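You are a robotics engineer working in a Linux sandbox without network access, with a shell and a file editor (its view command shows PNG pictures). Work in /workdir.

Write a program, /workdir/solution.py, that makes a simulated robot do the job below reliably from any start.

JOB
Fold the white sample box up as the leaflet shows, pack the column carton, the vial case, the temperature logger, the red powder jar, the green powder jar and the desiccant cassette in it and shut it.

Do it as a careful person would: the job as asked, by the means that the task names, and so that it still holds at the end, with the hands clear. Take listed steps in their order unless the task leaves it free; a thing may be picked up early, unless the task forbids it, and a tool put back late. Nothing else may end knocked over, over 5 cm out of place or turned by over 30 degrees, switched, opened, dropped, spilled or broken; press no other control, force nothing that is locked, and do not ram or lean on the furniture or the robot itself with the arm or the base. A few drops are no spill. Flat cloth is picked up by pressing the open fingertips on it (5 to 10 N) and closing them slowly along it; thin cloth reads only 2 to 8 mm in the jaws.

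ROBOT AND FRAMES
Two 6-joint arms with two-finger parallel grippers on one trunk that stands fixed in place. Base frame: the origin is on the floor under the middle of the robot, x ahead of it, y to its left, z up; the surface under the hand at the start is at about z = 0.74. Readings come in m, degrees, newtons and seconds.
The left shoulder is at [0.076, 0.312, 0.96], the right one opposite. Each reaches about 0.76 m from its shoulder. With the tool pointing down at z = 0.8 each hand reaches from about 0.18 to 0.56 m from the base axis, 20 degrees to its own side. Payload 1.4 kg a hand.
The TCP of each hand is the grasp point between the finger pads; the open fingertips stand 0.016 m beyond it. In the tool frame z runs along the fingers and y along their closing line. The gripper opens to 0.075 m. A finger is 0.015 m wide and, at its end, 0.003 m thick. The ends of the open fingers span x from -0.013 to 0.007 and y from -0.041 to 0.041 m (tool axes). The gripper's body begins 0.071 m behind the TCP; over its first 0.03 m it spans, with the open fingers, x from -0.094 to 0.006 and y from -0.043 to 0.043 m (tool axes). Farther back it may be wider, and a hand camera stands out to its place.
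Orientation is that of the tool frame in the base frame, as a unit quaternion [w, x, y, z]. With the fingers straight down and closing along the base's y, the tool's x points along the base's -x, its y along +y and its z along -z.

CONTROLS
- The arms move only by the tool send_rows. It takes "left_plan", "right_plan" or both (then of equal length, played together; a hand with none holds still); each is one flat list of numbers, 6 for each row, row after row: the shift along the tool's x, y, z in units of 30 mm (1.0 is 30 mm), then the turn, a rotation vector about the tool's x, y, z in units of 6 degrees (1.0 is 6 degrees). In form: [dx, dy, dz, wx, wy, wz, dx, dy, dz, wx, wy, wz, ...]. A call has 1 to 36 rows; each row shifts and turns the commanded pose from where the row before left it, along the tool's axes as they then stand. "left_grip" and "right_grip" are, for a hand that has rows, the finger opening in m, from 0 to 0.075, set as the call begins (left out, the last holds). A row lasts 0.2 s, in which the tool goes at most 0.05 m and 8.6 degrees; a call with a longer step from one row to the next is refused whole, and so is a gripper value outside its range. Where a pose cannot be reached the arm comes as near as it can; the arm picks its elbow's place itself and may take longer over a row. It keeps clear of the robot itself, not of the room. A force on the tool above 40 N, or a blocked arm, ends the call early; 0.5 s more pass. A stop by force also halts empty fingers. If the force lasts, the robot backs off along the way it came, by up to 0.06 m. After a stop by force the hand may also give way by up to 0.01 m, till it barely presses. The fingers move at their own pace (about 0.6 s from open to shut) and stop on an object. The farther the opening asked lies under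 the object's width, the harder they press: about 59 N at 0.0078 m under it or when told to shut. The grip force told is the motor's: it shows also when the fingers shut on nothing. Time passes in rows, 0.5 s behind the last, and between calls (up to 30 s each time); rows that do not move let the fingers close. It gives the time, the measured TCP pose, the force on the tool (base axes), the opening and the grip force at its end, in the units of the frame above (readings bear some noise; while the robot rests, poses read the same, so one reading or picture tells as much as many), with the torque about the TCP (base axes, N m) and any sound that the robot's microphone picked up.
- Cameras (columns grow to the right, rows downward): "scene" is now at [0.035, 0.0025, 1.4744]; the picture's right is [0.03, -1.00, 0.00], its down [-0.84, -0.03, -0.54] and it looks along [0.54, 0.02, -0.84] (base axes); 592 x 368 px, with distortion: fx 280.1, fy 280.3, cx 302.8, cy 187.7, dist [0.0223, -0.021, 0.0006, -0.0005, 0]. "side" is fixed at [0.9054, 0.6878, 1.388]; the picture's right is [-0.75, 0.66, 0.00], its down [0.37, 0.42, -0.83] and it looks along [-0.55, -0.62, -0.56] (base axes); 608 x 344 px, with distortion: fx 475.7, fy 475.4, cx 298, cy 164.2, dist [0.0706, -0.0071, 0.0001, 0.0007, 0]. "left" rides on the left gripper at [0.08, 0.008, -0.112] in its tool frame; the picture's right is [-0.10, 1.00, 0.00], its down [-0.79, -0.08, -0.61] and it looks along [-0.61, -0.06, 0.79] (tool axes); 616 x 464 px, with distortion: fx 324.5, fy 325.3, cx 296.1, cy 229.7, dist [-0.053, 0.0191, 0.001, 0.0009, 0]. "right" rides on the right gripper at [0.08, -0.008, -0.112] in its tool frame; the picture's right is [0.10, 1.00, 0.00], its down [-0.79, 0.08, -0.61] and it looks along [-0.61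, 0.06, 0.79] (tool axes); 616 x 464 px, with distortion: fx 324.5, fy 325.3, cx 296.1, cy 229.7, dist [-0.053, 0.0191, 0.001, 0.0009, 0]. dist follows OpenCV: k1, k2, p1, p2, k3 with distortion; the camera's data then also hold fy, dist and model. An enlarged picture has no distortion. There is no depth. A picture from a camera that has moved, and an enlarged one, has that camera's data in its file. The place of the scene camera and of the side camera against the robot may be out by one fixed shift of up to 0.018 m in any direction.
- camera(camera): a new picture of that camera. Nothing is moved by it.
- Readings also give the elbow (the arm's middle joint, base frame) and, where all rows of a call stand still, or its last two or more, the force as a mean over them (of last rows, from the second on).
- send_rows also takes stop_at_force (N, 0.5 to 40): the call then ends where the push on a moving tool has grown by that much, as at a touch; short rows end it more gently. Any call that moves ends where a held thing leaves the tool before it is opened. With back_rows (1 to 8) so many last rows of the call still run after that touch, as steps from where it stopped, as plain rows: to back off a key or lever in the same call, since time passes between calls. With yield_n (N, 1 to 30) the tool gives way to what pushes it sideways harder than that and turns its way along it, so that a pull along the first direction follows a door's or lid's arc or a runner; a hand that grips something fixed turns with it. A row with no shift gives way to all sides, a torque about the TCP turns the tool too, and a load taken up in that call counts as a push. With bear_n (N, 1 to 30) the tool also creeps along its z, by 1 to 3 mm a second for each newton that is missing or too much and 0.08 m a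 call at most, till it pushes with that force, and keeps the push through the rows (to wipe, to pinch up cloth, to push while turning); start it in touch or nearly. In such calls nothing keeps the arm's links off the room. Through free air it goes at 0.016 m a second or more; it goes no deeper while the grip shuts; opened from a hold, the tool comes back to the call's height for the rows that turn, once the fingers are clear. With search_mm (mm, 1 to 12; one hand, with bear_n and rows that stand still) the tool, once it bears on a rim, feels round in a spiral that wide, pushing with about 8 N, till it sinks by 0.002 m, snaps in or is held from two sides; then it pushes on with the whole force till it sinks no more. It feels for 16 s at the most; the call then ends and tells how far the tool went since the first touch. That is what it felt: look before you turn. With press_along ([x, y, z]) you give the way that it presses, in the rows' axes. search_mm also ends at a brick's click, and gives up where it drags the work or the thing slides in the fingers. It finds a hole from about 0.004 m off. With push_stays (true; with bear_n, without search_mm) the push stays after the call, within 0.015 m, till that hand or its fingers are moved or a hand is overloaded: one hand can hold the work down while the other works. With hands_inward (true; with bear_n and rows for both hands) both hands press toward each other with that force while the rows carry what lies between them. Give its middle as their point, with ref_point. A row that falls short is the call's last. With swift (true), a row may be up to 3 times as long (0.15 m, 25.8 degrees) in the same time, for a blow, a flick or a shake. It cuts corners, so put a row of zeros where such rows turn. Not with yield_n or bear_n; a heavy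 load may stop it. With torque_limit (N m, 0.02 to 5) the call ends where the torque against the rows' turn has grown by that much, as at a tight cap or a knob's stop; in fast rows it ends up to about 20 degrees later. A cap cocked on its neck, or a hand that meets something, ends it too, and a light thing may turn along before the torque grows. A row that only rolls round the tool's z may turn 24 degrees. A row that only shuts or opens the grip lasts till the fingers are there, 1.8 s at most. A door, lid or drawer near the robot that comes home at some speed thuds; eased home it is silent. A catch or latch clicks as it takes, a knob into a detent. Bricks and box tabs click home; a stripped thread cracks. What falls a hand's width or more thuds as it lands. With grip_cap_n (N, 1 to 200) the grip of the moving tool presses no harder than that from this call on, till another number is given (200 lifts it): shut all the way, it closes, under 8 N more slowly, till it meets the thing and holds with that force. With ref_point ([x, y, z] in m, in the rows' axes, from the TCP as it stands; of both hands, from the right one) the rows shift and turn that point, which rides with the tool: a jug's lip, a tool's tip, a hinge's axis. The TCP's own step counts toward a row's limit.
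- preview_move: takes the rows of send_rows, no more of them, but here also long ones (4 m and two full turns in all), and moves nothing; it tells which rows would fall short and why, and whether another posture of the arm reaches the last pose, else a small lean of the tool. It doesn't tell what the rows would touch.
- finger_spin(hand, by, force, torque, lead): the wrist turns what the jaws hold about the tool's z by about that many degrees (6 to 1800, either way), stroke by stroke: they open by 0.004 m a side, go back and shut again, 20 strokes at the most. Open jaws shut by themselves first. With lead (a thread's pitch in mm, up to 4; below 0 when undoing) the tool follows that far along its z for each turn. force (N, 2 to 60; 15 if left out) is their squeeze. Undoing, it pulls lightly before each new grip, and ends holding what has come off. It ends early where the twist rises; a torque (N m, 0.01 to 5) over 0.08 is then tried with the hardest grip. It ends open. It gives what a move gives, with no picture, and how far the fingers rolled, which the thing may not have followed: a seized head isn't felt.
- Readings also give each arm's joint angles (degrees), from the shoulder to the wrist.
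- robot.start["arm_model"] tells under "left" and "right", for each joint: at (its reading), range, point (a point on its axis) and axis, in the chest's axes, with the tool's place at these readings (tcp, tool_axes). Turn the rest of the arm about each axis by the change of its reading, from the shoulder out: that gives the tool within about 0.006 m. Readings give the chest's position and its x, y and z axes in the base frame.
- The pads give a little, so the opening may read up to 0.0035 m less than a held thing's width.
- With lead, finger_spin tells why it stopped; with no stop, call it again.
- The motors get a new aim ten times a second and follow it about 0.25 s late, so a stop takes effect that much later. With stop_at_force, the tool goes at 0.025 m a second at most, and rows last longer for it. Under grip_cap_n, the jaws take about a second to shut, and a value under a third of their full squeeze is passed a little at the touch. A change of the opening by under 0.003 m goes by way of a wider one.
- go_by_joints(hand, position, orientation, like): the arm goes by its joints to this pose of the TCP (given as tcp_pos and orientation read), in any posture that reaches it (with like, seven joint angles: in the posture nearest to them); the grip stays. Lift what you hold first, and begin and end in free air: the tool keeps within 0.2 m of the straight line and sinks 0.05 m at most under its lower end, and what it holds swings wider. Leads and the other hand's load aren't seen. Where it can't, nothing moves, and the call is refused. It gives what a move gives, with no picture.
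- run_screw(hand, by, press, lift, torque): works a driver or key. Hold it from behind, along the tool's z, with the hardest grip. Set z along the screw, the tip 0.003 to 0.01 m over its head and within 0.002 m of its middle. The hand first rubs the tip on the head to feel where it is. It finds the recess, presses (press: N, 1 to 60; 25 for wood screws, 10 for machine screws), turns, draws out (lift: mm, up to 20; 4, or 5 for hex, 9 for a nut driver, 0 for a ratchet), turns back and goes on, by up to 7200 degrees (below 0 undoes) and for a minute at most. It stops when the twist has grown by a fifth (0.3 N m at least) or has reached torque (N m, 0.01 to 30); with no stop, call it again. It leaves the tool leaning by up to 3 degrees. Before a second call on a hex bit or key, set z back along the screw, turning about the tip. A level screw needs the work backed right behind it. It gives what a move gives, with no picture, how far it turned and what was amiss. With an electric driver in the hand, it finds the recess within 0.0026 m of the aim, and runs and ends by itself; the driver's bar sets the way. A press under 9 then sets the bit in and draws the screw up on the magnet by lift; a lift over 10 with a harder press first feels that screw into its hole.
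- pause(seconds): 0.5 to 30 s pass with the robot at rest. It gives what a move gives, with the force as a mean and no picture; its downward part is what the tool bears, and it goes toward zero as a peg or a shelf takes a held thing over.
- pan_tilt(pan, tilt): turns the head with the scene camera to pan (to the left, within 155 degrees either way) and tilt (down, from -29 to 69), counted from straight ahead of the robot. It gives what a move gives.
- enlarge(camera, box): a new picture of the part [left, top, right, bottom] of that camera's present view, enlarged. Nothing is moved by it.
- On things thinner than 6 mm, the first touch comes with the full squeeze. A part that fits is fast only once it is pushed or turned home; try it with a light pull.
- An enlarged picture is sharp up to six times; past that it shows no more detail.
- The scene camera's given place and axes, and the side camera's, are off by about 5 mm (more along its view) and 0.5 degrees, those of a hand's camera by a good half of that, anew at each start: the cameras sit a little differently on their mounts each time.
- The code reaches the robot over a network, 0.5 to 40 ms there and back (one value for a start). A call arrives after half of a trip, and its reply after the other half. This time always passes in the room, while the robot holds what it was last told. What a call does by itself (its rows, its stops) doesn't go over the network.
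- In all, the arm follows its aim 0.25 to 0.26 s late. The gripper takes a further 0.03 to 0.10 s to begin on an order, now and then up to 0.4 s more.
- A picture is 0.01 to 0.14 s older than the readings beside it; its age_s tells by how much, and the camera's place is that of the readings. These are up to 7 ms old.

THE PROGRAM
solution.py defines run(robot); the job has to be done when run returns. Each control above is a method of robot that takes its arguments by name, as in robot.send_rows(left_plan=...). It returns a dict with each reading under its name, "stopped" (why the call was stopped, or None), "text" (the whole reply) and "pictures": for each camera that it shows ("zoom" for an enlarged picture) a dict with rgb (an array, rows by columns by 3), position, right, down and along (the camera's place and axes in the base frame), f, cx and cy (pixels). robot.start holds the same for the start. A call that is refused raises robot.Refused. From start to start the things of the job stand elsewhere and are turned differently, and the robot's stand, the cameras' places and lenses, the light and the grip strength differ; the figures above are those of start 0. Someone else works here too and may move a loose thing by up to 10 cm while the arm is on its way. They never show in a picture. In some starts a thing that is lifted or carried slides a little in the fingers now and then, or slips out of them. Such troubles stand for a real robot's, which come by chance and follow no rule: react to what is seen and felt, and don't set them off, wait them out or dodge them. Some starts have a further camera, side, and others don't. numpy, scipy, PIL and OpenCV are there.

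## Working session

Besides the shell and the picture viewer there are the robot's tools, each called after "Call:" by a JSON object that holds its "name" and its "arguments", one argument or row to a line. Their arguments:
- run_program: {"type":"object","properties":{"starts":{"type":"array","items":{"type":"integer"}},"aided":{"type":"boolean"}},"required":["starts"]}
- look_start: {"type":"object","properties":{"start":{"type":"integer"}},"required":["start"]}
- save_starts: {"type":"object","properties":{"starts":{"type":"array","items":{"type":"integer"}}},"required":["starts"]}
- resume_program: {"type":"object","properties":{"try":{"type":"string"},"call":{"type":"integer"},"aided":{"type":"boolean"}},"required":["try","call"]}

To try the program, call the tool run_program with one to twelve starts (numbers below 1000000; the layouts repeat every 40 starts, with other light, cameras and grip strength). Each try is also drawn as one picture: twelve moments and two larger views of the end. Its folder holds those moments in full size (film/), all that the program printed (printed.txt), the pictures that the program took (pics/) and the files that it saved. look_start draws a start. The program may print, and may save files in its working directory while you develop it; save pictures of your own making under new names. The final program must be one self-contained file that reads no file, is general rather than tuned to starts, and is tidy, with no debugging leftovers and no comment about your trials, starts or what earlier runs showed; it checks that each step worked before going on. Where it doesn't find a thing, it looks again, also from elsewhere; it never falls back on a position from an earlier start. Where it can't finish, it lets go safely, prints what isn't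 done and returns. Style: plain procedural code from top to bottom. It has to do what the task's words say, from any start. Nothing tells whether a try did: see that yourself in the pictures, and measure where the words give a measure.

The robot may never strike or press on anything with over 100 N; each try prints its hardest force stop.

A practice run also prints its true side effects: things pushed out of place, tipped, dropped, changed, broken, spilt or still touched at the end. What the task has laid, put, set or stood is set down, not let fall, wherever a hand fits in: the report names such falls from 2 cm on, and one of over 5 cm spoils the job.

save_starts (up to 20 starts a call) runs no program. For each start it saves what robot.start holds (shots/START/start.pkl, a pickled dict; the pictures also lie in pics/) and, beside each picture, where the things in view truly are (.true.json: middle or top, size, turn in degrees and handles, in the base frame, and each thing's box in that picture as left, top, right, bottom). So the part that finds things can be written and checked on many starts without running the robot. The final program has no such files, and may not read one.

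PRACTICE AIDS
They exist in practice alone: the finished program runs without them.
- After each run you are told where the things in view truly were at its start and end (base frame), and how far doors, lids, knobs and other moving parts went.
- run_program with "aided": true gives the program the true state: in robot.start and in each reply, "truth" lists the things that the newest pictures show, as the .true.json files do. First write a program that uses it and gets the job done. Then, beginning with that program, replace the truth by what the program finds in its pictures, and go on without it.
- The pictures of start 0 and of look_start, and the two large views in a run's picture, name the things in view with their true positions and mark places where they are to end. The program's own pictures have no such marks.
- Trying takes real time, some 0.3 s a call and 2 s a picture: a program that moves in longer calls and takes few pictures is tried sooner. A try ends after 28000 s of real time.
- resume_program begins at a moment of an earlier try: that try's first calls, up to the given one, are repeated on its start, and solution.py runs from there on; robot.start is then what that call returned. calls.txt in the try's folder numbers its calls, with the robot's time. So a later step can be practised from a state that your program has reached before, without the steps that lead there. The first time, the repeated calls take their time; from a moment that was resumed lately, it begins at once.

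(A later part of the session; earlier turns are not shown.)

```bash
cd /workdir; cat src/c_cam.py src/d_blank.py src/e_box.py
```

```text
# ---------------------------------------------------------------- cameras
# A view is a dict with a picture, its lens and the camera's true pose (columns: right, down, along).

def given_pose(picture):
    axes = np.array([picture['right'], picture['down'], picture['along']], float).T
    return np.array(picture['position']) * 1000, Rotation.from_matrix(axes).as_matrix()


def compose(a, b):
    return a[0] + a[1] @ b[0], a[1] @ b[1]


def invert(a):
    return -a[1].T @ a[0], a[1].T


def nudged(pose, change):
    """A pose shifted and turned along its own axes."""
    return compose(pose, (change[:3], turn(change[3:])))


def difference(a, b):
    """The change that takes pose a to pose b."""
    p, R = compose(invert(a), b)
    return np.concatenate([p, rotvec(R)])


def make_view(picture, pose):
    rgb = np.asarray(picture['rgb'])
    dist = picture.get('dist')
    return dict(rgb=rgb, gray=cv2.GaussianBlur(rgb.astype(np.float32).mean(2), (0, 0), 0.7), pose=pose,
                f=vec(picture['f'], picture.get('fy') or picture['f']), centre=vec(picture['cx'], picture['cy']),
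                dist=np.zeros(5) if dist is None else np.asarray(dist, float))


def hand_camera_pose(hand, tool, error=None):
    return nudged(compose(tool, state['mount'][hand]), state['mount_error'][hand] if error is None else error)


def hand_view(hand):
    picture = state['robot'].camera(camera=hand)['pictures'][hand]
    read = compose(given_pose(picture), invert(state['mount'][hand]))
    view = make_view(picture, hand_camera_pose(hand, to_true(hand, read)))
    view.update(hand=hand, read=read)
    return view


def scene_view(points=None):
    """The scene camera's picture, enlarged round some points if they are given."""
    if points is None:
        picture = state['robot'].camera(camera='scene')['pictures']['scene']
        view = state['scene'] = make_view(picture, nudged(given_pose(picture), state['scene_error']))
    else:
        height, width = state['scene']['gray'].shape
        pixels = project(state['scene'], points)
        low, high = pixels.min(0), pixels.max(0)
        half = np.minimum(max(high[0] - low[0], (high[1] - low[1]) * width / height) / 2 * vec(1, height / width), vec(width, height) / 2)
        middle = np.clip((low + high) / 2, half, vec(width, height) - half)
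        box = [int(v) for v in np.concatenate([middle - half, middle + half])]
        picture = state['robot'].enlarge(camera='scene', box=box)['pictures']['zoom']
        view = make_view(picture, nudged(given_pose(picture), state['scene_error']))
    view['given'] = given_pose(picture)
    return view


def project(view, points, pose=None):
    at, axes = view['pose'] if pose is None else pose
    local = (np.asarray(points, float) - at) @ axes
    depth = np.maximum(local[..., 2], 10)
    x, y = np.clip(local[..., 0] / depth, -3, 3), np.clip(local[..., 1] / depth, -3, 3)
    k1, k2, p1, p2, k3 = view['dist']
    r2 = np.minimum(x * x + y * y, 2.5)
    gain = 1 + r2 * (k1 + r2 * (k2 + r2 * k3))
    bent = np.stack([x * gain + 2 * p1 * x * y + p2 * (r2 + 2 * x * x), y * gain + p1 * (r2 + 2 * y * y) + 2 * p2 * x * y], -1)
    return view['centre'] + view['f'] * bent


def overhead(view, image, corner, shape, size, height):
    """An image of the view laid flat on the level plane at `height`: rows run along x, columns along y."""
    rows, columns = np.mgrid[:shape[0], :shape[1]]
    points = np.stack([corner[0] + rows * size, corner[1] + columns * size, np.full(shape, height)], -1)
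    pixels = project(view, points).astype(np.float32)
    limit = vec(image.shape[1], image.shape[0]) - 2
    seen = np.all((pixels > 1) & (pixels < limit), -1) & ((points - view['pose'][0]) @ view['pose'][1][:, 2] > 30)
    return cv2.remap(image, pixels[..., 0], pixels[..., 1], cv2.INTER_LINEAR, borderMode=cv2.BORDER_REPLICATE), seen


# ---------------------------------------------------------------- the flat blank
# Box frame: the origin is on the table under the middle of the bottom, +y points to the front wall.

CARD = 2.6
OUTLINE = [[(0, 186.7), (39, 186.7)], [(40, 189.7), (72, 189.7)], [(73, 186.7), (96.2, 186.7), (99.1, 141.4)],
           [(105, 142.2), (138.1, 142.2), (148.1, 122.1), (148.1, 85)], [(150, 84.6), (150, -84.6)],
           [(148.1, -85), (148.1, -121), (138, -140.9), (105, -140.9)],
           [(109.2, -146.1), (125, -163.2), (137.4, -186.6), (137.4, -278.3), (98.1, -293.8)],
           [(92.1, -302.2), (80.8, -340.4), (0, -340.4)]]


def box_pose(place):
    """The box frame for a place (x, y, turn)."""
    return vec(place[0], place[1], TABLE), turn(Z * place[2])


def outline_points(step):
    """Points on the top edge of the flat blank, and the outward normals there."""
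    points, normals = [], []
    for line in OUTLINE:
        for a, b in zip(np.array(line[:-1], float), np.array(line[1:], float)):
            along = unit(b - a)
            for s in np.arange(3, norm(b - a) - 2, step):
                for side in (1, -1):
                    x, y = a + along * s
                    points.append((side * x, y, CARD))
                    normals.append((-side * along[1], along[0], 0))
    return np.array(points), np.array(normals)


def match_blank(view, middle, spread, turns, size):
    """The place of the flat blank that best fits a picture's edges, and the share of its outline that was found."""
    points, normals = outline_points(size)
    pad = int(380 / size)
    count = np.ceil(np.asarray(spread) / size).astype(int)
    corner = np.asarray(middle[:2], float) - (count + pad) * size
    flat, seen = overhead(view, view['gray'], corner, tuple(2 * (count + pad) + 1), size, TABLE + CARD)
    flat = cv2.GaussianBlur(np.log(np.maximum(flat, 70)), (0, 0), 1.2)
    slope = np.stack(np.gradient(flat), -1)
    slope *= (cv2.erode(seen.astype(np.uint8), np.ones((7, 7))) / (np.linalg.norm(slope, axis=-1) + 0.02))[..., None]
    best = (-1, None)
    for angle in turns:
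        R = turn(Z * angle)
        score = np.zeros(2 * count + 1, np.float32)
        for (i, j), normal in zip(np.round(points @ R.T / size)[:, :2].astype(int) + pad, (normals @ R.T)[:, :2]):
            score -= slope[i:i + score.shape[0], j:j + score.shape[1]] @ normal
        peak = np.unravel_index(np.argmax(score), score.shape)
        if score[peak] > best[0]:
            best = score[peak], vec(*(corner + (np.array(peak) + pad) * size), angle)
    return best[1], best[0] / len(points)


def outline_edges(view, pose, points, normals, reach):
    """Where the picture steps from card to table near the projected outline."""
    pixels = project(view, points, pose)
    along = project(view, points + np.cross(normals, Z), pose) - pixels
    across = np.stack([along[:, 1], -along[:, 0]], 1) / (np.linalg.norm(along, axis=1)[:, None] + 1e-9)
    across *= np.sign(np.sum(across * (project(view, points + normals, pose) - pixels), 1))[:, None]
    steps = np.arange(-reach - 3, reach + 3.01, 0.5)
    probes = pixels[:, None] + steps[None, :, None] * across[:, None]
    levels = map_coordinates(view['gray'], [probes[..., 1], probes[..., 0]], order=1, mode='nearest')
    drop = levels[:, :-2] - levels[:, 2:]
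    drop[:, :6] = drop[:, -6:] = 0
    i, k = np.arange(len(points)), np.clip(np.argmax(drop, 1), 6, drop.shape[1] - 7)
    a, b, c = drop[i, k - 1], drop[i, k], drop[i, k + 1]
    offset = steps[k + 1] + 0.5 * np.clip(0.5 * (a - c) / np.minimum(a - 2 * b + c, -1e-6), -1, 1)
    inside, outside = levels[i, k - 4], levels[i, k + 7]
    found = np.all((pixels > 4) & (pixels < np.array(view['gray'].shape[::-1]) - 5), 1) & ((points - pose[0]) @ pose[1][:, 2] > 50)
    found &= (b > 0.04 * inside) & (outside > 0.4 * inside) & (inside > 110)
    return pixels + offset[:, None] * across, across, found


def sight_blank(view, place, reaches=(12, 8, 5, 3, 2)):
    """The camera's pose in the box frame from the blank's outline, its information matrix, and the count of fitting points."""
    points, normals = outline_points(4)
    first = compose(invert(box_pose(place)), view['pose'])
    prior = np.diag(1 / vec(20, 20, 20, 4, 4, 4) ** 2)
    change = np.zeros(6)
    for reach in np.repeat(reaches, 2):
        edges, across, found = outline_edges(view, nudged(first, change), points, normals, reach)
        scale = max(reach / 4, 0.5)

        def miss(x):
            return np.sum((project(view, points[found], nudged(first, x)) - edges[found]) * across[found], 1)

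        for _ in range(4):
            r = miss(change)
            J = np.stack([(miss(change + e * 0.01) - r) / 0.01 for e in np.eye(6)], 1)
            weight = 1 / (1 + (r / scale) ** 2) ** 2 / scale ** 2
            information = J.T @ (J * weight[:, None]) + prior
            change = change - np.linalg.solve(information, J.T @ (weight * r) + prior @ change)
    return nudged(first, change), information, int(np.sum(np.abs(r) < 1))


def find_blank():
    """Look for the blank with the scene camera."""
    for head in ((-12, 60), (-30, 55), (10, 55)):
        state['reply'] = state['robot'].pan_tilt(pan=head[0], tilt=head[1])
        place, share = match_blank(scene_view(), (430, -170), (220, 300), range(-60, 61, 3), 5)
        if share > 0.3:
            return place
    raise Trouble('the flat box was not found')


def blank_corners(place):
    p, R = box_pose(place)
    return p + np.array([(x, y, 0) for x in (-170, 170) for y in (210, -360)]) @ R.T


def adjust(sightings, place):
    """Fit the arms' errors, the hand cameras' mounts and the blank's place to sightings of the blank."""
    spread = np.concatenate([vec(1.2, 0.8, 0.8, 2, 2, 3.5), vec(2, 2, 4, 0.4, 0.4, 0.3), vec(4, 4, 4)] * 2 + [vec(25, 25, 3)])
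    usual = {hand: inverse(hand, (vec(400, -250 * MIRROR[hand], 830), DOWN))[0] for hand in HANDS}
    joints = [inverse(view['hand'], view['read'])[0] for view, _, _ in sightings]
    joints = [q + sag(sighting[0]['hand'], q) for q, sighting in zip(joints, sightings)]
    roots = [np.linalg.cholesky(np.linalg.inv(np.linalg.inv(information) * 2 + np.diag(vec(0.5, 0.5, 0.5, 0.12, 0.12, 0.12) ** 2))).T
             for _, _, information in sightings]

    def unpack(x):
        return {hand: (own[:6], own[6:12], own[12:] + forward(hand, usual[hand])[0] - forward(hand, usual[hand] + own[:6])[0])
                for hand, own in zip(HANDS, (x[:15], x[15:30]))}

    def misses(x):
        errors, out = unpack(x), []
        for (view, seen, _), q, root in zip(sightings, joints, roots):
            offsets, mount, base = errors[view['hand']]
            p, R = forward(view['hand'], q + offsets)
            camera = hand_camera_pose(view['hand'], (p + base, R), mount)
            out.append(root @ difference(seen, compose(invert(box_pose(place + x[30:])), camera)))
        return np.concatenate(out + [x / spread])

    fit = least_squares(misses, np.zeros(33), loss='soft_l1', f_scale=2, x_scale=spread, xtol=1e-4, ftol=1e-4)
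    for hand, errors in unpack(fit.x).items():
        state['offsets'][hand], state['mount_error'][hand], state['base_error'][hand] = errors
    return place + fit.x[30:], np.linalg.norm(fit.fun[:-33].reshape(-1, 6), axis=1)


def looking_pose(hand, target, R, distance):
    """The tool's pose, turned as R, whose camera sees the target above the fingertips."""
    return target - R @ unit(vec(-0.3, 0, 0.95)) * distance - R @ state['mount'][hand][0], R


def survey(place):
    """Pictures of the blank from several postures of each arm."""
    postures = {'right': [(-25, -10, -60, 0, -170), (-5, 15, 20, -40, -120), (5, -15, -70, 20, -110), (0, -35, 0, 70, -60), (30, 0, 0, 0, 40),
                          (25, -20, 60, 20, 90), (0, -10, 80, 30, 110)],
                'left': [(-15, -10, -120, -10, 100), (-30, -5, -85, 0, 20), (-50, -10, -100, 0, 0), (-20, -25, -30, 40, 90), (-45, 10, -20, -20, 80),
                         (-35, -20, 10, 40, 70)]}
    views = []
    p, B = box_pose(place)
    for hand in ('right', 'left'):
        for lean_x, lean_y, spin, x, y in postures[hand]:
            R = turn(X * lean_x) @ turn(Y * lean_y) @ turn(Z * spin) @ DOWN
            pose = looking_pose(hand, p + B @ vec(x, y, 0), R, 290)
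            pose[0][0] = max(pose[0][0], 290)
            pose[0][2] = max(pose[0][2], TABLE + 100)
            toward = unit((ARM_BASE[hand] - pose[0]) * vec(1, 1, 0))
            options = [(pose[0] + toward * back, R) for back in range(0, 121, 20)]
            pose = next((option for option in options if reachable(hand, [option], 6)), None)
            if pose is not None and swing(hand, pose, rest=2, grip=75):
                views.append(hand_view(hand))
        park(hand)
    return views


def sighting(view, place, spread):
    """Find the blank's outline in a hand camera's picture, up to `spread` mm from where it is expected."""
    view['pose'] = hand_camera_pose(view['hand'], to_true(view['hand'], view['read']))
    turns = 2 * np.arange(-(spread // 10), spread // 10 + 1)
    rough, _ = match_blank(view, place, (spread, spread), place[2] + turns, 3)
    seen, information, count = sight_blank(view, rough)
    return (view, seen, information), count


def calibrate(views, guess):
    """Learn the true errors of the arms and of their cameras. Gives the blank's place and the sightings that agree."""
    place, sightings = guess, []
    for hand in ('right', 'left'):
        own = [view for view in views if view['hand'] == hand]
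        first = sorted((sighting(view, place, 60) for view in own), key=lambda found: -found[1])
        sightings += [found for found, count in first[:3] if count > 100]
        if sightings:
            place, _ = adjust(sightings, guess)
    for limit in (12, 6):
        sightings = [found for found, count in (sighting(view, place, 20) for view in views) if count > 80]
        if not sightings:
            break
        place, misses = adjust(sightings, guess)
        sightings = [found for found, miss in zip(sightings, misses) if miss < limit]
    if sightings:
        place, _ = adjust(sightings, guess)
    return place, sightings


# ---------------------------------------------------------------- the box as hinged panels

SIDES = {'near': -1, 'far': 1}


def both_halves(half):
    return half + [(-x, y) for x, y in half[::-1]]


def panel_table():
    """For each panel: its parent, a point of its crease, the way outward from it, and its outline in the flat blank."""
    panels = {'bottom': (None, (0, 0), (0, 1), both_halves([(101.5, -86.6), (101.5, 86.6)])),
              'front wall': ('bottom', (0, 86.6), (0, 1), both_halves([(103, 86.6), (103, 134.6)])),
              'wall top': ('front wall', (0, 134.6), (0, 1), both_halves([(103, 134.6), (99.1, 141.4)])),
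              'inner wall': ('wall top', (0, 141.4), (0, 1),
                             both_halves([(99.1, 141.4), (96.2, 186.7), (73, 186.7), (72, 189.7), (40, 189.7), (39, 186.7)])),
              'back wall': ('bottom', (0, -86.6), (0, -1), both_halves([(103, -86.6), (103, -135.1)])),
              'lid': ('back wall', (0, -135.1), (0, -1), both_halves([(98.2, -135.1), (98.2, -297.4)])),
              'lid flap': ('lid', (0, -297.4), (0, -1), both_halves([(92.1, -297.4), (92.1, -302.2), (80.8, -340.4)]))}
    for side, s in SIDES.items():
        for name, parent, crease, out, outline in (
                ('wall', 'bottom', (101.5, 0), (1, 0), [(101.5, -83.1), (150, -83.1), (150, 83.1), (101.5, 83.1)]),
                ('front ear', side + ' wall', (126.5, 83.1), (0, 1), [(105, 83.1), (148.1, 83.1), (148.1, 122.1), (138.1, 142.2), (105, 142.2)]),
                ('back ear', side + ' wall', (126.5, -83.1), (0, -1), [(105, -83.1), (148.1, -83.1), (148.1, -121), (138, -140.9), (105, -140.9)]),
                ('wing', 'lid', (98.2, -232), (1, 0), [(98.2, -143), (109.2, -146.1), (125, -163.2), (137.4, -186.6), (137.4, -278.3), (98.2, -293.8)])):
            panels[side + ' ' + name] = parent, (s * crease[0], crease[1]), (s * out[0], out[1]), [(s * x, y) for x, y in outline]
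    return {name: (parent, vec(*crease, CARD / 2), vec(*out, 0), np.array([(x, y, CARD / 2) for x, y in outline]))
            for name, (parent, crease, out, outline) in panels.items()}


PANELS = panel_table()


def panel_pose(name, place=None, angles=None):
    """The pose that takes a panel's points in the flat blank to where they are now."""
    parent, crease, out, _ = PANELS[name]
    if parent is None:
        return box_pose(state['place'] if place is None else place)
    R = turn(np.cross(out, Z) * (state['angles'] if angles is None else angles)[name])
    return compose(panel_pose(parent, place, angles), (crease - R @ crease, R))


def on_box(*point):
    p, B = box_pose(state['place'])
    return p + B @ vec(*point)


def box_axes():
    return box_pose(state['place'])[1]


def panel_corners(name, place=None):
    p, R = panel_pose(name, place)
    return p + PANELS[name][3] @ R.T
```

```bash
cd /workdir; cat src/f_look.py src/f_table.py src/h_shift.py
```

```text
# ---------------------------------------------------------------- seeing the box
# The hinged model's cut edges and folds are laid over a picture; the state that meets the most of its edges is the true one.

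NAMES = list(PANELS)
PARENTS = np.array([NAMES.index(PANELS[name][0] or name) for name in NAMES])
BOUNDS = np.array([(outline.min(0), outline.max(0)) for *_, outline in PANELS.values()])


def edge_table():
    """Points along the panels' borders: the panel's number, the point, the outward normal, and whether it lies on the panel's crease."""
    rows = []
    for index, (name, (parent, crease, out, outline)) in enumerate(PANELS.items()):
        children = [child for child in PANELS.values() if child[0] == name]
        for a, b in zip(outline, np.roll(outline, -1, 0)):
            normal = unit(np.cross(b - a, Z))
            normal *= np.sign(normal @ (a - outline.mean(0)))
            count = int(norm(b - a) / 4.5)
            for point in (a + (b - a) * (i + 0.5) / count for i in range(count)):
                if parent and not any(abs((point - child[1]) @ child[2]) < 0.1 for child in children):
                    rows.append((index, point, normal, abs((point - crease) @ out) < 0.1))
    return [np.array(column) for column in zip(*rows)]


EDGES = edge_table()


def moved_by(names):
    """The numbers of the panels that move with some creases."""
    moved = set()
    for index, name in enumerate(NAMES):
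        if name in names or PARENTS[index] in moved:
            moved.add(index)
    return sorted(moved)


def box_edges(view, place, angles, unknown=()):
    """The edges that a camera sees: points, the way across each in the picture, weights, and whether that way has to lead into the dark."""
    poses = [panel_pose(name, place, angles) for name in NAMES]
    origins, turns = np.array([pose[0] for pose in poses]), np.array([pose[1] for pose in poses])
    index, points, normals, fold = EDGES
    camera = view['pose'][0]
    R = turns[index]
    points, normals, faces = origins[index] + np.einsum('nij,nj->ni', R, points), np.einsum('nij,nj->ni', R, normals), R[:, :, 2]
    eye = camera - points
    eye /= np.linalg.norm(eye, axis=1)[:, None]
    others = turns[PARENTS[index], :, 2]
    facing, open_cut = np.sum(faces * eye, 1), ~fold & (np.sum(normals * eye, 1) > 0.3)
    convex = np.minimum(facing, np.sum(others * eye, 1)) < 0
    front = faces * np.sign(facing)[:, None]
    aside = np.where(fold[:, None], (faces + others) * np.where(convex, -0.9, 1.3)[:, None], front * CARD / 2)
    weights = np.where(fold, (np.sum(faces * others, 1) < 0.85) * np.where(convex, 0.7, 0.3), 1) * ~np.isin(index, unknown)
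    # Take out what the other panels or the robot's plate hide.
    local, lens = (points - origins[:, None]) @ turns, np.einsum('ki,kij->kj', camera - origins, turns)[:, None]
    part = (CARD / 2 - local[..., 2]) / (lens[..., 2] - local[..., 2])
    hit = (local + part[..., None] * (lens - local))[..., :2]
    hides = (part * norm(camera - points[0]) > 4.5) & (part < 1) & np.all((hit > BOUNDS[:, None, 0, :2]) & (hit < BOUNDS[:, None, 1, :2]), -1)
    hides[list(unknown)] = hides[index, np.arange(len(index))] = False
    pixels = project(view, points)
    seen = (weights > 0) & ~hides.any(0) & (points[:, 0] + eye[:, 0] * (PLATE[1][2] - points[:, 2]) / eye[:, 2] > PLATE[1][0])
    seen &= np.all((pixels > 0) & (pixels < view['rgb'].shape[1::-1]), 1)
    along = project(view, points + np.cross(normals, faces)) - pixels
    length = np.linalg.norm(along, axis=1) + 1e-9
    across = along[:, ::-1] * vec(1, -1) / length[:, None]
    across *= np.sign(np.sum(across * (project(view, points + normals - front) - pixels), 1))[:, None]
    weights = weights * length / length.max()
    rear = seen & open_cut
    return (np.vstack([(points + aside)[seen], (points - aside)[rear]]), np.vstack([across[seen], across[rear]]),
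            np.concatenate([weights[seen], weights[rear] * 0.6]), np.concatenate([(open_cut & (np.abs(facing) > 0.15))[seen], np.zeros(rear.sum(), bool)]))


def slopes(view, blur):
    """The picture's contrast per pixel, to the right and downward."""
    levels = cv2.GaussianBlur(np.log(view['rgb'] @ vec(0.1, 0.4, 0.5) + 25).astype(np.float32), (0, 0), blur)
    slope = np.stack(np.gradient(levels)[::-1], -1) * np.hypot(blur, 0.7)
    slope[:2] = slope[-2:] = slope[:, :2] = slope[:, -2:] = 0
    return slope


def evidence(view, slope, edges, shifts=np.zeros((1, 3))):
    """How well some edges show in the picture, for each of some shifts of the box."""
    points, across, weights, darker = edges
    pixels = project(view, points + shifts[:, None]).astype(np.float32)
    found = cv2.remap(slope, pixels[..., 0], pixels[..., 1], cv2.INTER_LINEAR)
    step = found[..., 0] * across[:, 0] + found[..., 1] * across[:, 1]
    step = np.maximum(np.where(darker, -step, np.abs(step)) - 0.6 * np.abs(found[..., 0] * across[:, 1] - found[..., 1] * across[:, 0]), 0)
    return (step / (step + 0.07) - 0.22) @ weights


def match_box(view, place, names, reach, twist):
    """The place of the box, up to `reach` mm and `twist` degrees from a guess, going by the panels whose angles are known."""
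    slope = slopes(view, 2)
    grid = np.array([(x, y, 0) for x in range(-reach, reach + 1, 4) for y in range(-reach, reach + 1, 4)], float)
    best = (-np.inf, place)
    for angle in np.arange(-twist, twist + 0.1, 1.5):
        edges = [column[::2] for column in box_edges(view, place + Z * angle, state['angles'], moved_by(names))]
        scores = evidence(view, slope, edges, grid)
        if scores.max() > best[0]:
            best = scores.max(), place + Z * angle + grid[np.argmax(scores)]
    return best[1]


def climb(worth, start, steps):
    """Improve some numbers one at a time, in ever smaller steps."""
    best, value = np.array(start, float), worth(start)
    for step in np.concatenate([np.diag(steps) * scale for scale in (1, 1, 0.5, 0.5, 0.25)]):
        for way in (1, -1):
            while (better := worth(best + step * way)) > value:
                best, value = best + step * way, better
    return best, value


def likely_angles(names):
    """The states that some creases may be in."""
    if names == ('back wall', 'lid'):
        return [(back, both - back) for back in range(0, 95, 5) for both in np.arange(back - 6, back + (25 if back < 60 else 95), 1.5)]
    if names == ('front wall', 'wall top', 'inner wall'):
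        return [(89, 85, 94)] + [(front, top, both - top) for front in range(0, 92, 4) for top in (3, 28) for both in range(40, 130, 5)]
    return [(angle,) for angle in range(-10, 126, 2)] if names else [()]


def fit_box(view, place, names):
    """The box's place and the named creases' angles that fit a picture best, and the share of the edges that were found."""
    def worth(numbers, slope, unknown=()):
        angles = {**state['angles'], **dict(zip(names, numbers[3:]))}
        return evidence(view, slope, box_edges(view, numbers[:3], angles, unknown))[0]

    sharp, soft = slopes(view, 0.8), slopes(view, 1.5)
    place, _ = climb(lambda numbers: worth(numbers, sharp, moved_by(names)), place, (2, 2, 0.6))
    options = sorted(likely_angles(names), key=lambda angles: -worth(vec(*place, *angles), soft))
    starts = []
    for option in options[:40]:
        if len(starts) < 3 and all(norm(np.subtract(option, other)) > 7 for other in starts):
            starts.append(option)
    fits = [climb(lambda numbers: worth(numbers, sharp), vec(*place, *angles), (1, 1, 0.3) + (2,) * len(names)) for angles in starts]
    numbers, value = max(fits, key=lambda fit: fit[1])
    angles = {**state['angles'], **dict(zip(names, numbers[3:]))}
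    return numbers[:3], angles, value / box_edges(view, numbers[:3], angles)[2].sum()


def look(*names, expected=None):
    """Clear the view and measure the box's place and the angles of the named creases."""
    park(*HANDS)
    place = state['place'] if expected is None else expected
    corners = np.vstack([panel_corners(name, place) for name in PANELS])
    if 'lid' in names:
        corners = np.vstack([corners] + [on_box(x, y, z) for x in (-100, 100) for y, z in ((-260, 170), (-90, 215))])
    fits = []
    for reach, twist in ((32, 6), (140, 36)):
        view = scene_view(np.vstack([corners + vec(x, y, 15) for x in (-reach, reach) for y in (-reach, reach)]))
        fits.append(fit_box(view, match_box(view, place, names, reach, twist), names))
        sighted(view, place, names, *fits[-1])
        if fits[0][2] > 0.8 * state['share']:
            break
    found, angles, share = max(fits, key=lambda fit: fit[2])
    if share < 0.12:
        raise Trouble('the box was lost from view')
    if norm((found - fits[0][0]) * vec(1, 1, 3)) > 6:
        state.update(place=found, share=0)
        return look(*names)
    found, angles, share = fits[0]
    state.update(place=found, angles=angles, share=share)


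# ---------------------------------------------------------------- the free part of the table

MAP_CORNER, MAP_SHAPE, MAP_STEP = vec(60, -760), (190, 290), 4


def map_points():
    rows, columns = np.mgrid[:MAP_SHAPE[0], :MAP_SHAPE[1]]
    return np.stack([MAP_CORNER[0] + rows * MAP_STEP, MAP_CORNER[1] + columns * MAP_STEP, np.full(MAP_SHAPE, TABLE)], -1)


def behind_robot(view, points):
    """Which points the robot hides from a camera."""
    eye = view['pose'][0]
    rays = points - eye
    rays = rays / np.linalg.norm(rays, axis=-1, keepdims=True)
    hidden = (eye + rays * (PLATE[1][2] - eye[2]) / rays[..., 2:])[..., 0] < PLATE[1][0]
    for hand in HANDS:
        shoulder, elbow = chain(hand, inverse(hand, where(hand))[0])[1][1:3]
        for *middle, radius in list(arm_spheres(hand, where(hand), 75)) + [(*shoulder, 60), (*elbow, 55)]:
            hidden |= np.linalg.norm(np.cross(middle - eye, rays), axis=-1) < radius + 12
    return hidden


def map_table(view):
    """Note the table's near edge, and how far each spot is from anything but the box."""
    flat, seen = overhead(view, cv2.GaussianBlur(view['rgb'].astype(np.float32), (0, 0), 0.8), MAP_CORNER, MAP_SHAPE, MAP_STEP, TABLE)
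    seen &= ~behind_robot(view, map_points())
    card = np.zeros(MAP_SHAPE, np.uint8)
    for name in PANELS:
        cv2.fillPoly(card, [np.round((panel_corners(name)[:, :2] - MAP_CORNER) / MAP_STEP)[:, ::-1].astype(np.int32)], 1)
    apart = cv2.distanceTransform(1 - card, cv2.DIST_L2, 3) * MAP_STEP
    levels = np.log(flat + 5)
    change = levels - np.median(levels[seen & (apart > 12) & (apart < 40)], axis=0)
    light, tint = change.mean(-1), np.ptp(change, axis=-1)
    first_seen = np.argmax(seen.any(1))
    seen &= apart > 14
    band = np.abs(map_points()[0, :, 1] - state['place'][1] + 100) < 250
    off = (seen & ((light < -0.45) | (tint > 0.1)))[:, band].sum(1) > 0.6 * np.maximum(seen[:, band].sum(1), 10)
    off[int((state['place'][0] - 100 - MAP_CORNER[0]) / MAP_STEP):] = False
    last = np.flatnonzero(off).max(initial=first_seen - 3)
    sharp = cv2.morphologyEx(light, cv2.MORPH_GRADIENT, np.ones((3, 3))) > 0.17
    other = (seen & (sharp | (tint > 0.12) | (light > 0.42))).astype(np.uint8)
    other[:last + 6] = 0
    _, labels, sizes, _ = cv2.connectedComponentsWithStats(other)
    other &= sizes[labels, cv2.CC_STAT_AREA] > 25
    state['table edge'] = MAP_CORNER[0] + (last + 1) * MAP_STEP
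    state['free'] = cv2.distanceTransform(1 - other, cv2.DIST_L2, 3) * MAP_STEP


def free_round(points):
    """The least distance from some points to anything else on the table."""
    cells = (np.atleast_2d(points)[:, :2] - MAP_CORNER) / MAP_STEP
    return map_coordinates(state['free'], cells.T, order=1, mode='constant').min()


# ---------------------------------------------------------------- moving the box to where a step has room

HANDY = vec(395, -200, 0)       # where both arms reach the box best


def wall_pose(name, side, height, place):
    """The tool astride a side wall, its fingertips `height` mm up the wall."""
    p, R = panel_pose(name, place, {name: max(state['angles'][name], 75)})
    _, point, out, _ = PANELS[name]
    up, inward = R @ out, R @ Z
    axes = np.array([np.cross(side * inward, -up), side * inward, -up]).T
    return p + R @ point + up * height - axes @ TIP, axes


def bottom_pose(spot, spin, height, place):
    """The open fingertips `height` mm over a spot of the box's bottom."""
    p, B = box_pose(place)
    R = B @ turn(Z * spin) @ DOWN
    return p + B @ vec(*spot, CARD + height) - R @ TIP, R


def best_hold(places):
    """A way to take the box along through some places: the poses above and along the way, whether a wall is gripped, and the margin."""
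    holds = [([wall_pose(side + ' wall', way, height, place) for height, place in [(95, places[0])] + [(26, place) for place in places]], True)
             for side in SIDES if state['angles'][side + ' wall'] > 60 for way in (1, -1)]
    if state['angles']['front wall'] < 20 and places[0][2] == places[-1][2]:
        holds += [([bottom_pose((x, -30), spin, height, place) for height, place in [(80, places[0])] + [(0, place) for place in places]], False)
                  for x in (0, -40, 40) for spin in (0, 45)]
    poses, gripped = first_fit(holds, lambda hold: room('right', hold[0], 40))
    return poses, gripped, room('right', poses, 40)


def places_to(goal):
    return [state['place'] + (goal - state['place']) * t for t in np.linspace(0, 1, 5)]


def shift_box(goal):
    """Slide the box to a new place, by a wall or with the fingertips pressed on its bottom."""
    (above, *way), gripped, _ = best_hold(places_to(goal))
    if gripped:
        if swing('right', above, grip=36, grip_cap_n=200) and arrive('right', way[0], step=20, within=2) and set_grip('right', 0, grip_cap_n=25):
            glide('right', way[1:], step=10, swivel=3)
        set_grip('right', 36, rows=2, grip_cap_n=200)
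    elif swing('right', above, grip=75, grip_cap_n=200) and glide('right', [raised(way[0], 8), way[0]], [np.zeros(3), -Z * 6], step=12):
        pull = unit(way[-1][0] - way[0][0]) * 3
        if glide('right', way[1:], -Z * 6 + pull, step=7):
            glide('right', way[-1:], -Z * 6 + pull + np.clip(way[-1][0] - where('right')[0], -25, 25) * vec(0.16, 0.16, 0), rest=3)
    lift_off('right', 75)
    look(expected=goal)


def box_free(place):
    """How far the box, at some place, is from the other things."""
    outlines = [panel_corners(name, place) for name in PANELS]
    points = np.vstack([a + (np.roll(a, 1, 0) - a) * t for a in outlines for t in (0, 0.25, 0.5, 0.75)])
    return free_round(points[points[:, 0] > state['table edge']])


def on_table(*points):
    """How far some points keep from the table's edge and from other things."""
    return min(np.min(np.array(points)[:, 0]) - state['table edge'] + 6, free_round(np.array(points)) + 6)


def make_room(margin, needed=6):
    """Move the box, if need be, to a place where `margin()` is good."""
    def worth(place):
        now = state['place']
        weight = box_pose(place)[0] + box_pose(place)[1] @ vec(0, -75, 0)
        value = min(min(weight[0], place[0]) - state['table edge'] - 50, box_free(place) + 6)
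        if value > 0:
            state['place'] = place
            value = min(value, margin())
            state['place'] = now
        if value > 0:
            way = places_to(place)
            value = min(value, best_hold(way)[2] + 10, 20 * (min(box_free(between) for between in way[1:-1]) - min(box_free(now), 4) + 2))
        return value

    def cost(place):
        return norm((place - state['place']) * vec(1, 0.7, 3)) + 0.8 * norm((place - HANDY) * vec(1, 0.7, 4))

    for _ in range(3):
        if margin() >= needed:
            return
        flat = max(state['angles'][side + ' wall'] for side in SIDES) <= 60
        turns = [state['place'][2]] if flat else range(-24, 25, 8)
        places = sorted((vec(x, y, angle) for x in range(320, 501, 12) for y in range(-368, 25, 28) for angle in turns), key=cost)
        cheapest = cost(places[0])
        goal = first_fit(places[:900], lambda place: worth(place) - 0.03 * max(cost(place) - cheapest - 60, 0), needed + 5)
        log('  make room', round(margin()), goal, round(worth(goal)))
        if worth(goal) < margin() + 3 or norm((goal - state['place']) * vec(1, 1, 3)) < 8:
            return
        state['shifts'] += 1
        if state['shifts'] > 30:
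            raise Trouble('no good place was found for the box')
        shift_box(goal)
```

```bash
cd /workdir; cat src/i_crease.py src/j_ears.py src/k_front.py
```

```text
# ---------------------------------------------------------------- creasing a flap with one hand
# One finger pins the card behind the crease, the other catches the flap's edge; the hand rolls and closes.
# A crease springs back to a fixed share of the angle that it was held at.

WIDTH = {'near wall': 48.5, 'far wall': 48.5, 'near wing': 39.2, 'far wing': 39.2, 'lid flap': 43.0, 'inner wall': 45.3, 'front wall': 56.3}
SPRING_BACK = 0.58


def flap_angle(name):
    return state['angles'][name] + (state['angles']['wall top'] if name == 'inner wall' else 0)


def crease_at(name, side, along):
    _, point, out, _ = PANELS[name]
    out = box_axes() @ out
    axis = np.cross(out, Z)
    return dict(name=name, hinge=on_box(point[0], point[1], CARD) + axis * along, out=out, axis=axis, side=side, width=WIDTH[name],
                angle=flap_angle(name), upright=np.array([np.cross(side * out, -Z), side * out, -Z]).T)


def bite_pose(crease, pin, width, roll, lift=0):
    """The pose with one fingertip `pin` mm behind the crease."""
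    R = turn(crease['axis'] * roll) @ crease['upright']
    return crease['hinge'] - crease['out'] * pin + Z * lift - R @ vec(-3, -crease['side'] * width / 2, 16), R


def bite_room(crease):
    spots = [crease['hinge'] - crease['out'] * 25]
    if crease['angle'] < 13:
        spots.append(crease['hinge'] + crease['out'] * (crease['width'] + 6))
    steps = (45, 75, 0), (15, 55, 36), (5, 60, -2), (25, 8, 32), (20, 75, 0, 80)
    support = on_table(*spots)
    return support if support < 0 else min(support, room('right', [bite_pose(crease, *step) for step in steps]) - 8)


def best_crease(name):
    """The place along a crease, and the way round of the hand, that leave the arm room."""
    shifts = (25, 10) if name in ('inner wall', 'front wall') else (0, -22, 22)
    return first_fit([crease_at(name, side, -along * side) for along in shifts for side in (1, -1)], bite_room, 17)


def bite_now(crease):
    """The present distance of the pin behind the crease, the opening and the roll."""
    p, R = where('right')
    width = opening('right')
    pin = (crease['hinge'] - p - R @ vec(0, -crease['side'] * width / 2, 16)) @ crease['out']
    return pin, width, atan2(R[:, 2] @ crease['out'], -R[2, 2])


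def bear(crease, steps, press, inward=0.28, share=1, **options):
    """Go through (pin, opening, roll) steps while the pin bears down.
    `inward` is the push away from the flap and `share` the load on the pin, both as parts of the whole."""
    def load(pose, width, press, inward):
        full = wrench(pose[1], -Z - crease['out'] * inward, vec(0, -crease['side'] * (width / 2 + 1.5) * share, 16)) * press
        bend = np.abs(inverse('right', loaded('right', pose, full))[0] - inverse('right', pose)[0]).max()
        return full * min(1, 24 / bend, state['most press'] / press)

    poses = [bite_pose(crease, *step) for step in steps]
    loads = [load(pose, step[1], press, inward) for pose, step in zip(poses, steps)]
    # A call may only end with the arm trailing its aim by a modest way.
    ends = [load(poses[-1], steps[-1][1], press * part, inward * way) for part, way in ((1, 1), (1, 0.7), (1, 0.4), (1, 0), (0.8, 0), (0.6, 0))]
    last = first_fit(ends, lambda end: 44 + 3.3 * norm(end[:3]) - norm(loaded('right', poses[-1], end)[0] - poses[-1][0]), 0)
    rows = glide_rows('right', poses, loads, options.pop('step', 4), options.pop('swivel', 3))
    rows += rows[-1:] * options.pop('rest', 0)
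    if last is not ends[0]:
        rows += plan('right', [loaded('right', poses[-1], last)], 30, start=to_true('right', rows[-1]))
        state['push']['right'] = last
    done = send({'right': rows}, {'right': options.pop('grip', None)}, **options)
    if not done:
        trace(crease, 'stop')
        state['most press'] = max(min(state['most press'], press) * 0.88, 15)
    return done


def straddle(crease, pin):
    """Set the open jaws down astride the flap."""
    high, first = 15 + crease['width'] * sin(min(crease['angle'], 90)), pin
    if crease['name'] == 'front wall':
        high, first = high + 48, pin - 5 - max(48 * cos(crease['angle'] + flap_angle('inner wall')), 0)
    way = [bite_pose(crease, first, 75, -2, high), bite_pose(crease, first, 75, -2, max(high - 30, 12)), bite_pose(crease, pin, 75, -2, 7)]
    return (swing('right', bite_pose(crease, first, 75, -2, max(high, 75)), grip=75, grip_cap_n=200)
            and glide('right', way, step=15, swivel=7, rest=0) and bear(crease, [(pin, 75, -2)], 6, 0, 0, step=3))


def widest_pin(crease):
    """How far behind the crease the pin may stand with the other finger still beyond the flap's edge."""
    return 69 - crease['width'] * cos(crease['angle']) - 1.3 * sin(crease['angle'])


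def roll_up(crease, rolls, press):
    """Roll about the pin with the flap's edge held in the jaws."""
    def span(pin, roll):
        rise = crease['width'] * sin(crease['angle']) + pin * sin(roll)
        return pin * cos(roll) + np.sqrt(max(crease['width'] ** 2 - rise ** 2, 0))

    for start, end in zip(rolls[:-1], rolls[1:]):
        pin, width, _ = bite_now(crease)
        steps = [(pin, max(width + span(pin, roll) - span(pin, start), 3), roll) for roll in np.linspace(start, end, 4)[1:]]
        if not bear(crease, steps, press, rest=1):
            return False
        trace(crease, 'roll')
    return True


def jaw_opening(crease, pin, roll, angle):
    """The opening at which the free finger holds the flap at an angle."""
    if angle < 90 + roll:
        width = min(crease['width'], 49.5)
        return (pin + width * cos(angle) + 1.5 * sin(angle)) * cos(roll) + (width * sin(angle) - 1.3) * sin(roll)
    slope = -sin(angle) / cos(angle)
    return (0.4 + slope * pin) / (sin(roll) + slope * cos(roll))


def let_go(crease):
    pin, width, roll = bite_now(crease)
    if width < 66 and not state['lost']['right']:
        bear(crease, [(pin, 75, roll)], 10, 0, step=9, grip=75, grip_cap_n=200)
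    if crease['name'] == 'front wall' and state['angles']['inner wall'] > 40:
        way = (pin + 2, 75, roll, 4), (max(pin, 25), 75, roll * 0.8, 25), (25, 75, roll * 0.3, 85), (25, 75, 0, 115)
    else:
        way = (pin, 75, roll, 3), (pin, 75, roll * 0.6, 25), (min(pin, 25), 75, 0, 80)
    glide('right', [bite_pose(crease, *step) for step in way], step=14, swivel=7, grip=75, grip_cap_n=200, rest=0)
    regain('right')


def lift_flap(crease):
    """Raise a flap that lies flat."""
    pin = 68 - crease['width'] * cos(crease['angle'])
    if straddle(crease, pin) and bear(crease, [(pin, 68, -2)], 6, 0, 0, grip=0, grip_cap_n=5, rest=3):
        pin, width, _ = bite_now(crease)
        if width > crease['width'] - 6 and bear(crease, [(pin, width, -2.5)], 24, share=0.5) and set_grip('right', 0, rows=2, grip_cap_n=16):
            trace(crease, 'firm')
            roll_up(crease, (-2, 16, 34), 24)


def tip_flap(crease, target):
    """Turn a partly raised flap over to an angle."""
    pin = widest_pin(crease)
    stop = jaw_opening(crease, pin - 3, 25, target - 18)
    if not (straddle(crease, pin) and bear(crease, [(pin, 75, -2)], 22, share=0.8)
            and bear(crease, [(pin, 67, -2)], 22, share=0.8, grip=stop, grip_cap_n=12, rest=2) and roll_up(crease, (-2, 15, 30), 22)):
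        return
    for _ in range(4):
        pin, width, _ = bite_now(crease)
        last = jaw_opening(crease, pin - 1, 30, target)
        goal = min(max(width - 18, last), 72)
        cap = 13 if width > jaw_opening(crease, pin, 30, 62) else 30
        if not bear(crease, [(pin, goal, 30)], 22 if cap < 20 else 18, 0.25, rest=1, grip=goal, grip_cap_n=cap):
            return
        trace(crease, 'draw')
        if opening('right') < last + 2.5:
            set_grip('right', None, rows=16)
            return
        if opening('right') > width - 3:
            return


def overbend_flap(crease, target):
    """Bend a standing flap far over and keep it there a while, so that it springs back to upright."""
    def step(angle, most):
        pin, radius = bite_now(crease)[0], 0.68 * crease['width']
        roll = min(atan2(radius * sin(angle), pin + radius * cos(angle)), most)
        return pin, min(jaw_opening(crease, pin, roll, angle), 73), roll

    pin = min(widest_pin(crease) + 1, crease['width'] + 15)
    if not (straddle(crease, pin) and bear(crease, [(pin, 75, -2), (pin, 75, 10)], 18, 0.15, swivel=5)):
        return
    press, share = (25, -0.5) if crease['name'] in ('near wall', 'far wall') else (18, 0)
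    stages = [(77, 26, 18, 0.22, 1, 0), (112, 27, 18, 0.2, 1, 0), (target - 20, 28, 18, 0.15, 0.5, 0), (target - 8, 25, press, 0.08, 0, 1)]
    stages = [stage for stage in stages if crease['angle'] + 7 < stage[0] < target and (stage[0] in (77, 112) or stage[0] > 120)]
    for angle, roll, press, inward, share, rest in stages + [(target, 20 if target > 135 else 28, press, 0.08, share, 26)]:
        goal = step(angle, roll)
        if not bear(crease, [goal], press, inward, share, rest=rest, grip=goal[1], grip_cap_n=40):
            return
        trace(crease, 'flat %d o%.0f r%.0f' % (angle, goal[1], goal[2]))


def crease_flap(name, rest, good, fair):
    """Work a flap until it stands by itself at about `rest` degrees; `good` is enough, and `fair` will do after some tries."""
    target, bends = rest / SPRING_BACK, 0
    state['most press'] = 25
    for _ in range(12):
        if flap_angle(name) >= (good if bends < 3 else fair):
            return
        make_room(lambda: bite_room(best_crease(name)), 3)
        crease = best_crease(name)
        trace(crease, '-- ' + name)
        if crease['angle'] < 13:
            lift_flap(crease)
        elif crease['angle'] < 45:
            tip_flap(crease, min(target, 124))
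        else:
            overbend_flap(crease, min(target + 4 * bends, 172))
            bends += 1
        let_go(crease)
        look(name)
    if flap_angle(name) < fair:
        raise Trouble('the %s would not stay up' % name)


# ---------------------------------------------------------------- the ears

EARS = ('near', 'front'), ('near', 'back'), ('far', 'back'), ('far', 'front')


def ear_name(ear):
    return '%s %s ear' % ear


def ear_pose(ear, way, angle, height=26, lead=0):
    """The tool astride an ear that is turned by `angle`. `way` tells whether the fingers' straight edge faces the ear's end or its crease;
    `lead` turns the tool further than the ear."""
    name, wall = ear_name(ear), ear[0] + ' wall'
    p, R = panel_pose(name, angles={name: angle, wall: 85})
    out, up = PANELS[name][2], X * SIDES[ear[0]]
    axes = panel_pose(name, angles={name: angle + lead, wall: 85})[1] @ np.array([way * out, np.cross(-up, way * out), -up]).T
    return p + R @ (up * (101.5 + height) + out * (83.1 + 41 + way * 9) + Z * CARD / 2) - axes @ TIP, axes


def ear_foot(ear):
    """The spot under the ear's wall on which the hand bears down."""
    return on_box(SIDES[ear[0]] * 101.5, 15 if ear[1] == 'front' else -15, 0)


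def ear_room(ear, way, lead):
    start = state['angles'][ear_name(ear)]
    poses = ear_pose(ear, way, start, 85, lead), ear_pose(ear, way, 150), ear_pose(ear, way, 70), ear_pose(ear, way, start, 26, lead)
    support = on_table(ear_foot(ear)) - 14
    return support if support < -15 else min(support, room('right', poses, 10))


def best_ear_grip(ear):
    return first_fit([(way, lead) for lead in (0, 12, 24) for way in (-1, 1)], lambda grip: ear_room(ear, *grip), 8)


def turn_ear(ear):
    """Clamp an ear and turn it far round its crease, bearing down through it so that the box stays put."""
    start = state['angles'][ear_name(ear)]
    foot = ear_foot(ear)
    way, lead = best_ear_grip(ear)

    def turn_to(angles, press, **options):
        poses = [ear_pose(ear, way, angle) for angle in angles]
        return glide('right', poses, [wrench(R, -Z * press, R.T @ (foot - p)) for p, R in poses], step=10, swivel=7.5, **options)

    if (swing('right', ear_pose(ear, way, start, 85, lead), grip=40, grip_cap_n=200)
            and glide('right', [ear_pose(ear, way, start, 26, lead)], step=15, rest=0) and set_grip('right', 0, rows=4, grip_cap_n=55)
            and turn_to([start + lead], 7) and turn_to(np.linspace(start + lead, 148, 10)[1:], 7, rest=25)):
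        turn_to((130, 110, 90), 5, rest=0)
    p, R = where('right')
    glide('right', [(p, R), (p, R), (p - R[:, 2] * 65, R)], step=12, grip=25, grip_cap_n=200, rest=0)
    regain('right')


def fold_ears():
    for _ in range(3):
        for ear in EARS:
            todo = [other for other in EARS if state['angles'][ear_name(other)] < 78]
            if ear in todo:
                if ear_room(ear, *best_ear_grip(ear)) < 5:
                    make_room(lambda: least(ear_room(other, *best_ear_grip(other)) for other in todo), 5)
                    make_room(lambda: ear_room(ear, *best_ear_grip(ear)), 5)
                turn_ear(ear)
                look(ear_name(ear))
    if min(state['angles'][ear_name(ear)] for ear in EARS) < 68:
        raise Trouble('the ears would not stay in')


# ---------------------------------------------------------------- the front wall and its inner wall
# The right hand holds the front wall upright, the left one tucks the inner wall down round the ears and clamps it,
# and the right one presses the wall top until the tabs click into their slots.

def stand_front(crease, goal):
    """Raise the front wall to an angle and hold it there."""
    pin = min(widest_pin(crease), 33)
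    if not straddle(crease, pin):
        return False
    if crease['angle'] < 40:
        steps = ((30, goal),)
        ready = (bear(crease, [(pin, 75, -2)], 22, share=0.8)
                 and bear(crease, [(pin, 67, -2)], 22, share=0.8, grip=jaw_opening(crease, pin - 3, 20, 62), grip_cap_n=11, rest=2)
                 and roll_up(crease, (-2, 20), 22))
    else:
        steps = [(roll, angle) for roll, angle in ((12, 58), (24, 73)) if angle > crease['angle'] + 4] + [(34, goal)]
        ready = bear(crease, [(pin, 75, -2)], 17, 0.15, share=0.9)
    for roll, angle in steps:
        pin = bite_now(crease)[0]
        width = min(jaw_opening(crease, pin - 2, roll, angle), 72)
        ready = ready and bear(crease, [(pin, width, roll)], 18, 0.22, rest=2, grip=width, grip_cap_n=40)
        rlog(crease, 'F%d' % angle)
    return ready


def hem_pose(y, z, roll, width, lean=11):
    """The left tool with its inner fingertip at (y, z), near the front wall's near end."""
    R = box_axes() @ turn(-X * roll) @ turn(-Y * lean) @ DOWN
    return on_box(-81, y, z) - R @ vec(6, -width / 2, 16), R


def hem_top_pose(z):
    R = box_axes() @ turn(X * 6) @ turn(Y * 8) @ turn(-Z * 65) @ DOWN
    return on_box(84, 83, z) - R @ vec(-3, 0, 16), R


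def hem_room():
    crease = crease_at('front wall', 1, 14)
    plunge = hem_pose(72, 30, 22, 46)
    bent = loaded('left', plunge, wrench(plunge[1], box_axes() @ vec(0, 7, -5)))
    press = hem_top_pose(53)
    margins = (lambda: on_table(on_box(-83, 75, 0)), lambda: 485 - norm((press[0] - ARM_BASE['right'])[:2]),
               lambda: room('left', [hem_pose(74, 14, 2, 22, 3), hem_pose(74, 90, 2, 22, 3), plunge, bent, hem_pose(57, 62, 28, 46)], 46, park_pose('right')),
               lambda: room('right', [press, raised(press, 50), bite_pose(crease, 27, 52, 34), bite_pose(crease, 5, 75, -2, 115)], 52, park_pose('left')) - 5)
    return least(margin() for margin in margins)


def tuck_inner_wall():
    """Press the inner wall down along an arc and pinch it to the front wall."""
    if not arrive('left', hem_pose(63, 98, 28, 46), hem_pose(63, 80, 28, 46), step=15, within=2, grip=46):
        return False
    for angle, push in ((-8, 2), (8, 5), (25, 7), (42, 8), (58, 8)):
        y, z = 89 - 32 * cos(angle), 57 - 32 * sin(angle)
        pose = hem_pose(y, z, 28 if angle < 50 else 22, 46)
        load = wrench(pose[1], box_axes() @ vec(0, sin(max(angle, 0)), -cos(angle)) * push, vec(6, -23, 16))
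        if not glide('left', [pose], [load], rest=2) or where('left')[0][2] > pose[0][2] + 15:
            hemlog(y, z)
            return False
        hemlog(y, z)
    return (glide('left', [hem_pose(73, 27, 16, 28)], box_axes() @ vec(0, 6, -5), grip=28, grip_cap_n=55, rest=3)
            and glide('left', [hem_pose(75, 26, 12, 16)], box_axes() @ vec(0, 2, -6), grip=0, rest=3))


def leave_hem():
    """Draw the right hand out from beside the left one."""
    p, R = where('right')
    way = [(p + box_axes() @ vec(*by), R) for by in ((0, 0, 0), (7, 1, 14), (22, -6, 44), (40, -30, 74), (45, -100, 105))]
    return glide('right', way, step=12, rest=0, grip=opening('right') + 4, grip_cap_n=200)


def clamp_hem():
    """Take the hem deep between the left fingers."""
    for y, z, roll, width, push in ((78, 34, 4, 12, (0, 0, -5)), (74, 32, 2, 22, (0, 1, -2)), (74, 14, 2, 22, (0, 1, -7)), (79, 14, 0, 10, (0, 0, -5))):
        if not glide('left', [hem_pose(y, z, roll, width, 3)], box_axes() @ vec(*push), grip=width * (width > 20), grip_cap_n=200, rest=3):
            return False
        hemlog(y, z)
    return True


def press_hem():
    """Press the wall top down while the left fingers let the inner wall slip into its slots."""
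    p, R = where('left')
    top = hem_top_pose(53)
    top = top[0] + box_axes() @ Y * ((p + R @ TIP - on_box(0, 82, 0)) @ box_axes() @ Y), top[1]
    aside = top[0] + box_axes() @ vec(0, -90, 50), top[1]
    clicks = state['clicks']
    if (swing('right', aside, grip=0, grip_cap_n=20) and arrive('right', raised(top, 40), raised(top, 12), step=20, within=1.5)
            and glide('left', [(p, R)], grip=0, grip_cap_n=6, rest=3) and glide('right', [top], -Z * 10) and glide('right', [top], -Z * 29, rest=30)):
        hemlog(0, 29)
        for width in (15, 26, 0, 26):
            if not set_grip('left', width, rows=9, grip_cap_n=30) or state['clicks'] > clicks + 1:
                break
            hemlog(width, 0)
        set_grip('left', 30, rows=15, grip_cap_n=200)
    lift_off('right', 50)
    withdraw('right')


def hem_locked():
    angles = state['angles']
    return angles['front wall'] > 82 and angles['wall top'] > 74 and flap_angle('inner wall') > 168


def roll_in_front():
    for _ in range(9):
        if hem_locked():
            return
        if state['angles']['front wall'] < 13:
            crease_flap('inner wall', 72, 66, 60)
            crease_flap('front wall', 25, 18, 15)
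        make_room(hem_room)
        state['most press'] = 25
        crease = crease_at('front wall', 1, 14 if state['angles']['front wall'] > 38 else 20)
        if crease['angle'] <= 38:
            if stand_front(crease, 80):
                set_grip('right', None, rows=22)
            let_go(crease)
        else:
            checkpoint('front')
            swing('left', hem_pose(150, 115, 28, 44), grip=44, grip_cap_n=200)
            if stand_front(crease, 85) and tuck_inner_wall():
                hemlog(0, 1)
                if leave_hem() and clamp_hem():
                    press_hem()
                lift_off('left', 90, grip=30, grip_cap_n=200)
            else:
                peek('hem')
                p, R = where('left')
                glide('left', [(p, R), hem_pose(60, 62, 28, 46), hem_pose(63, 105, 28, 46), hem_pose(160, 125, 28, 46)], step=12, grip=46, rest=0)
                let_go(crease)
        look('front wall', 'wall top', 'inner wall')
    if not hem_locked():
        raise Trouble('the inner wall would not lock')
```

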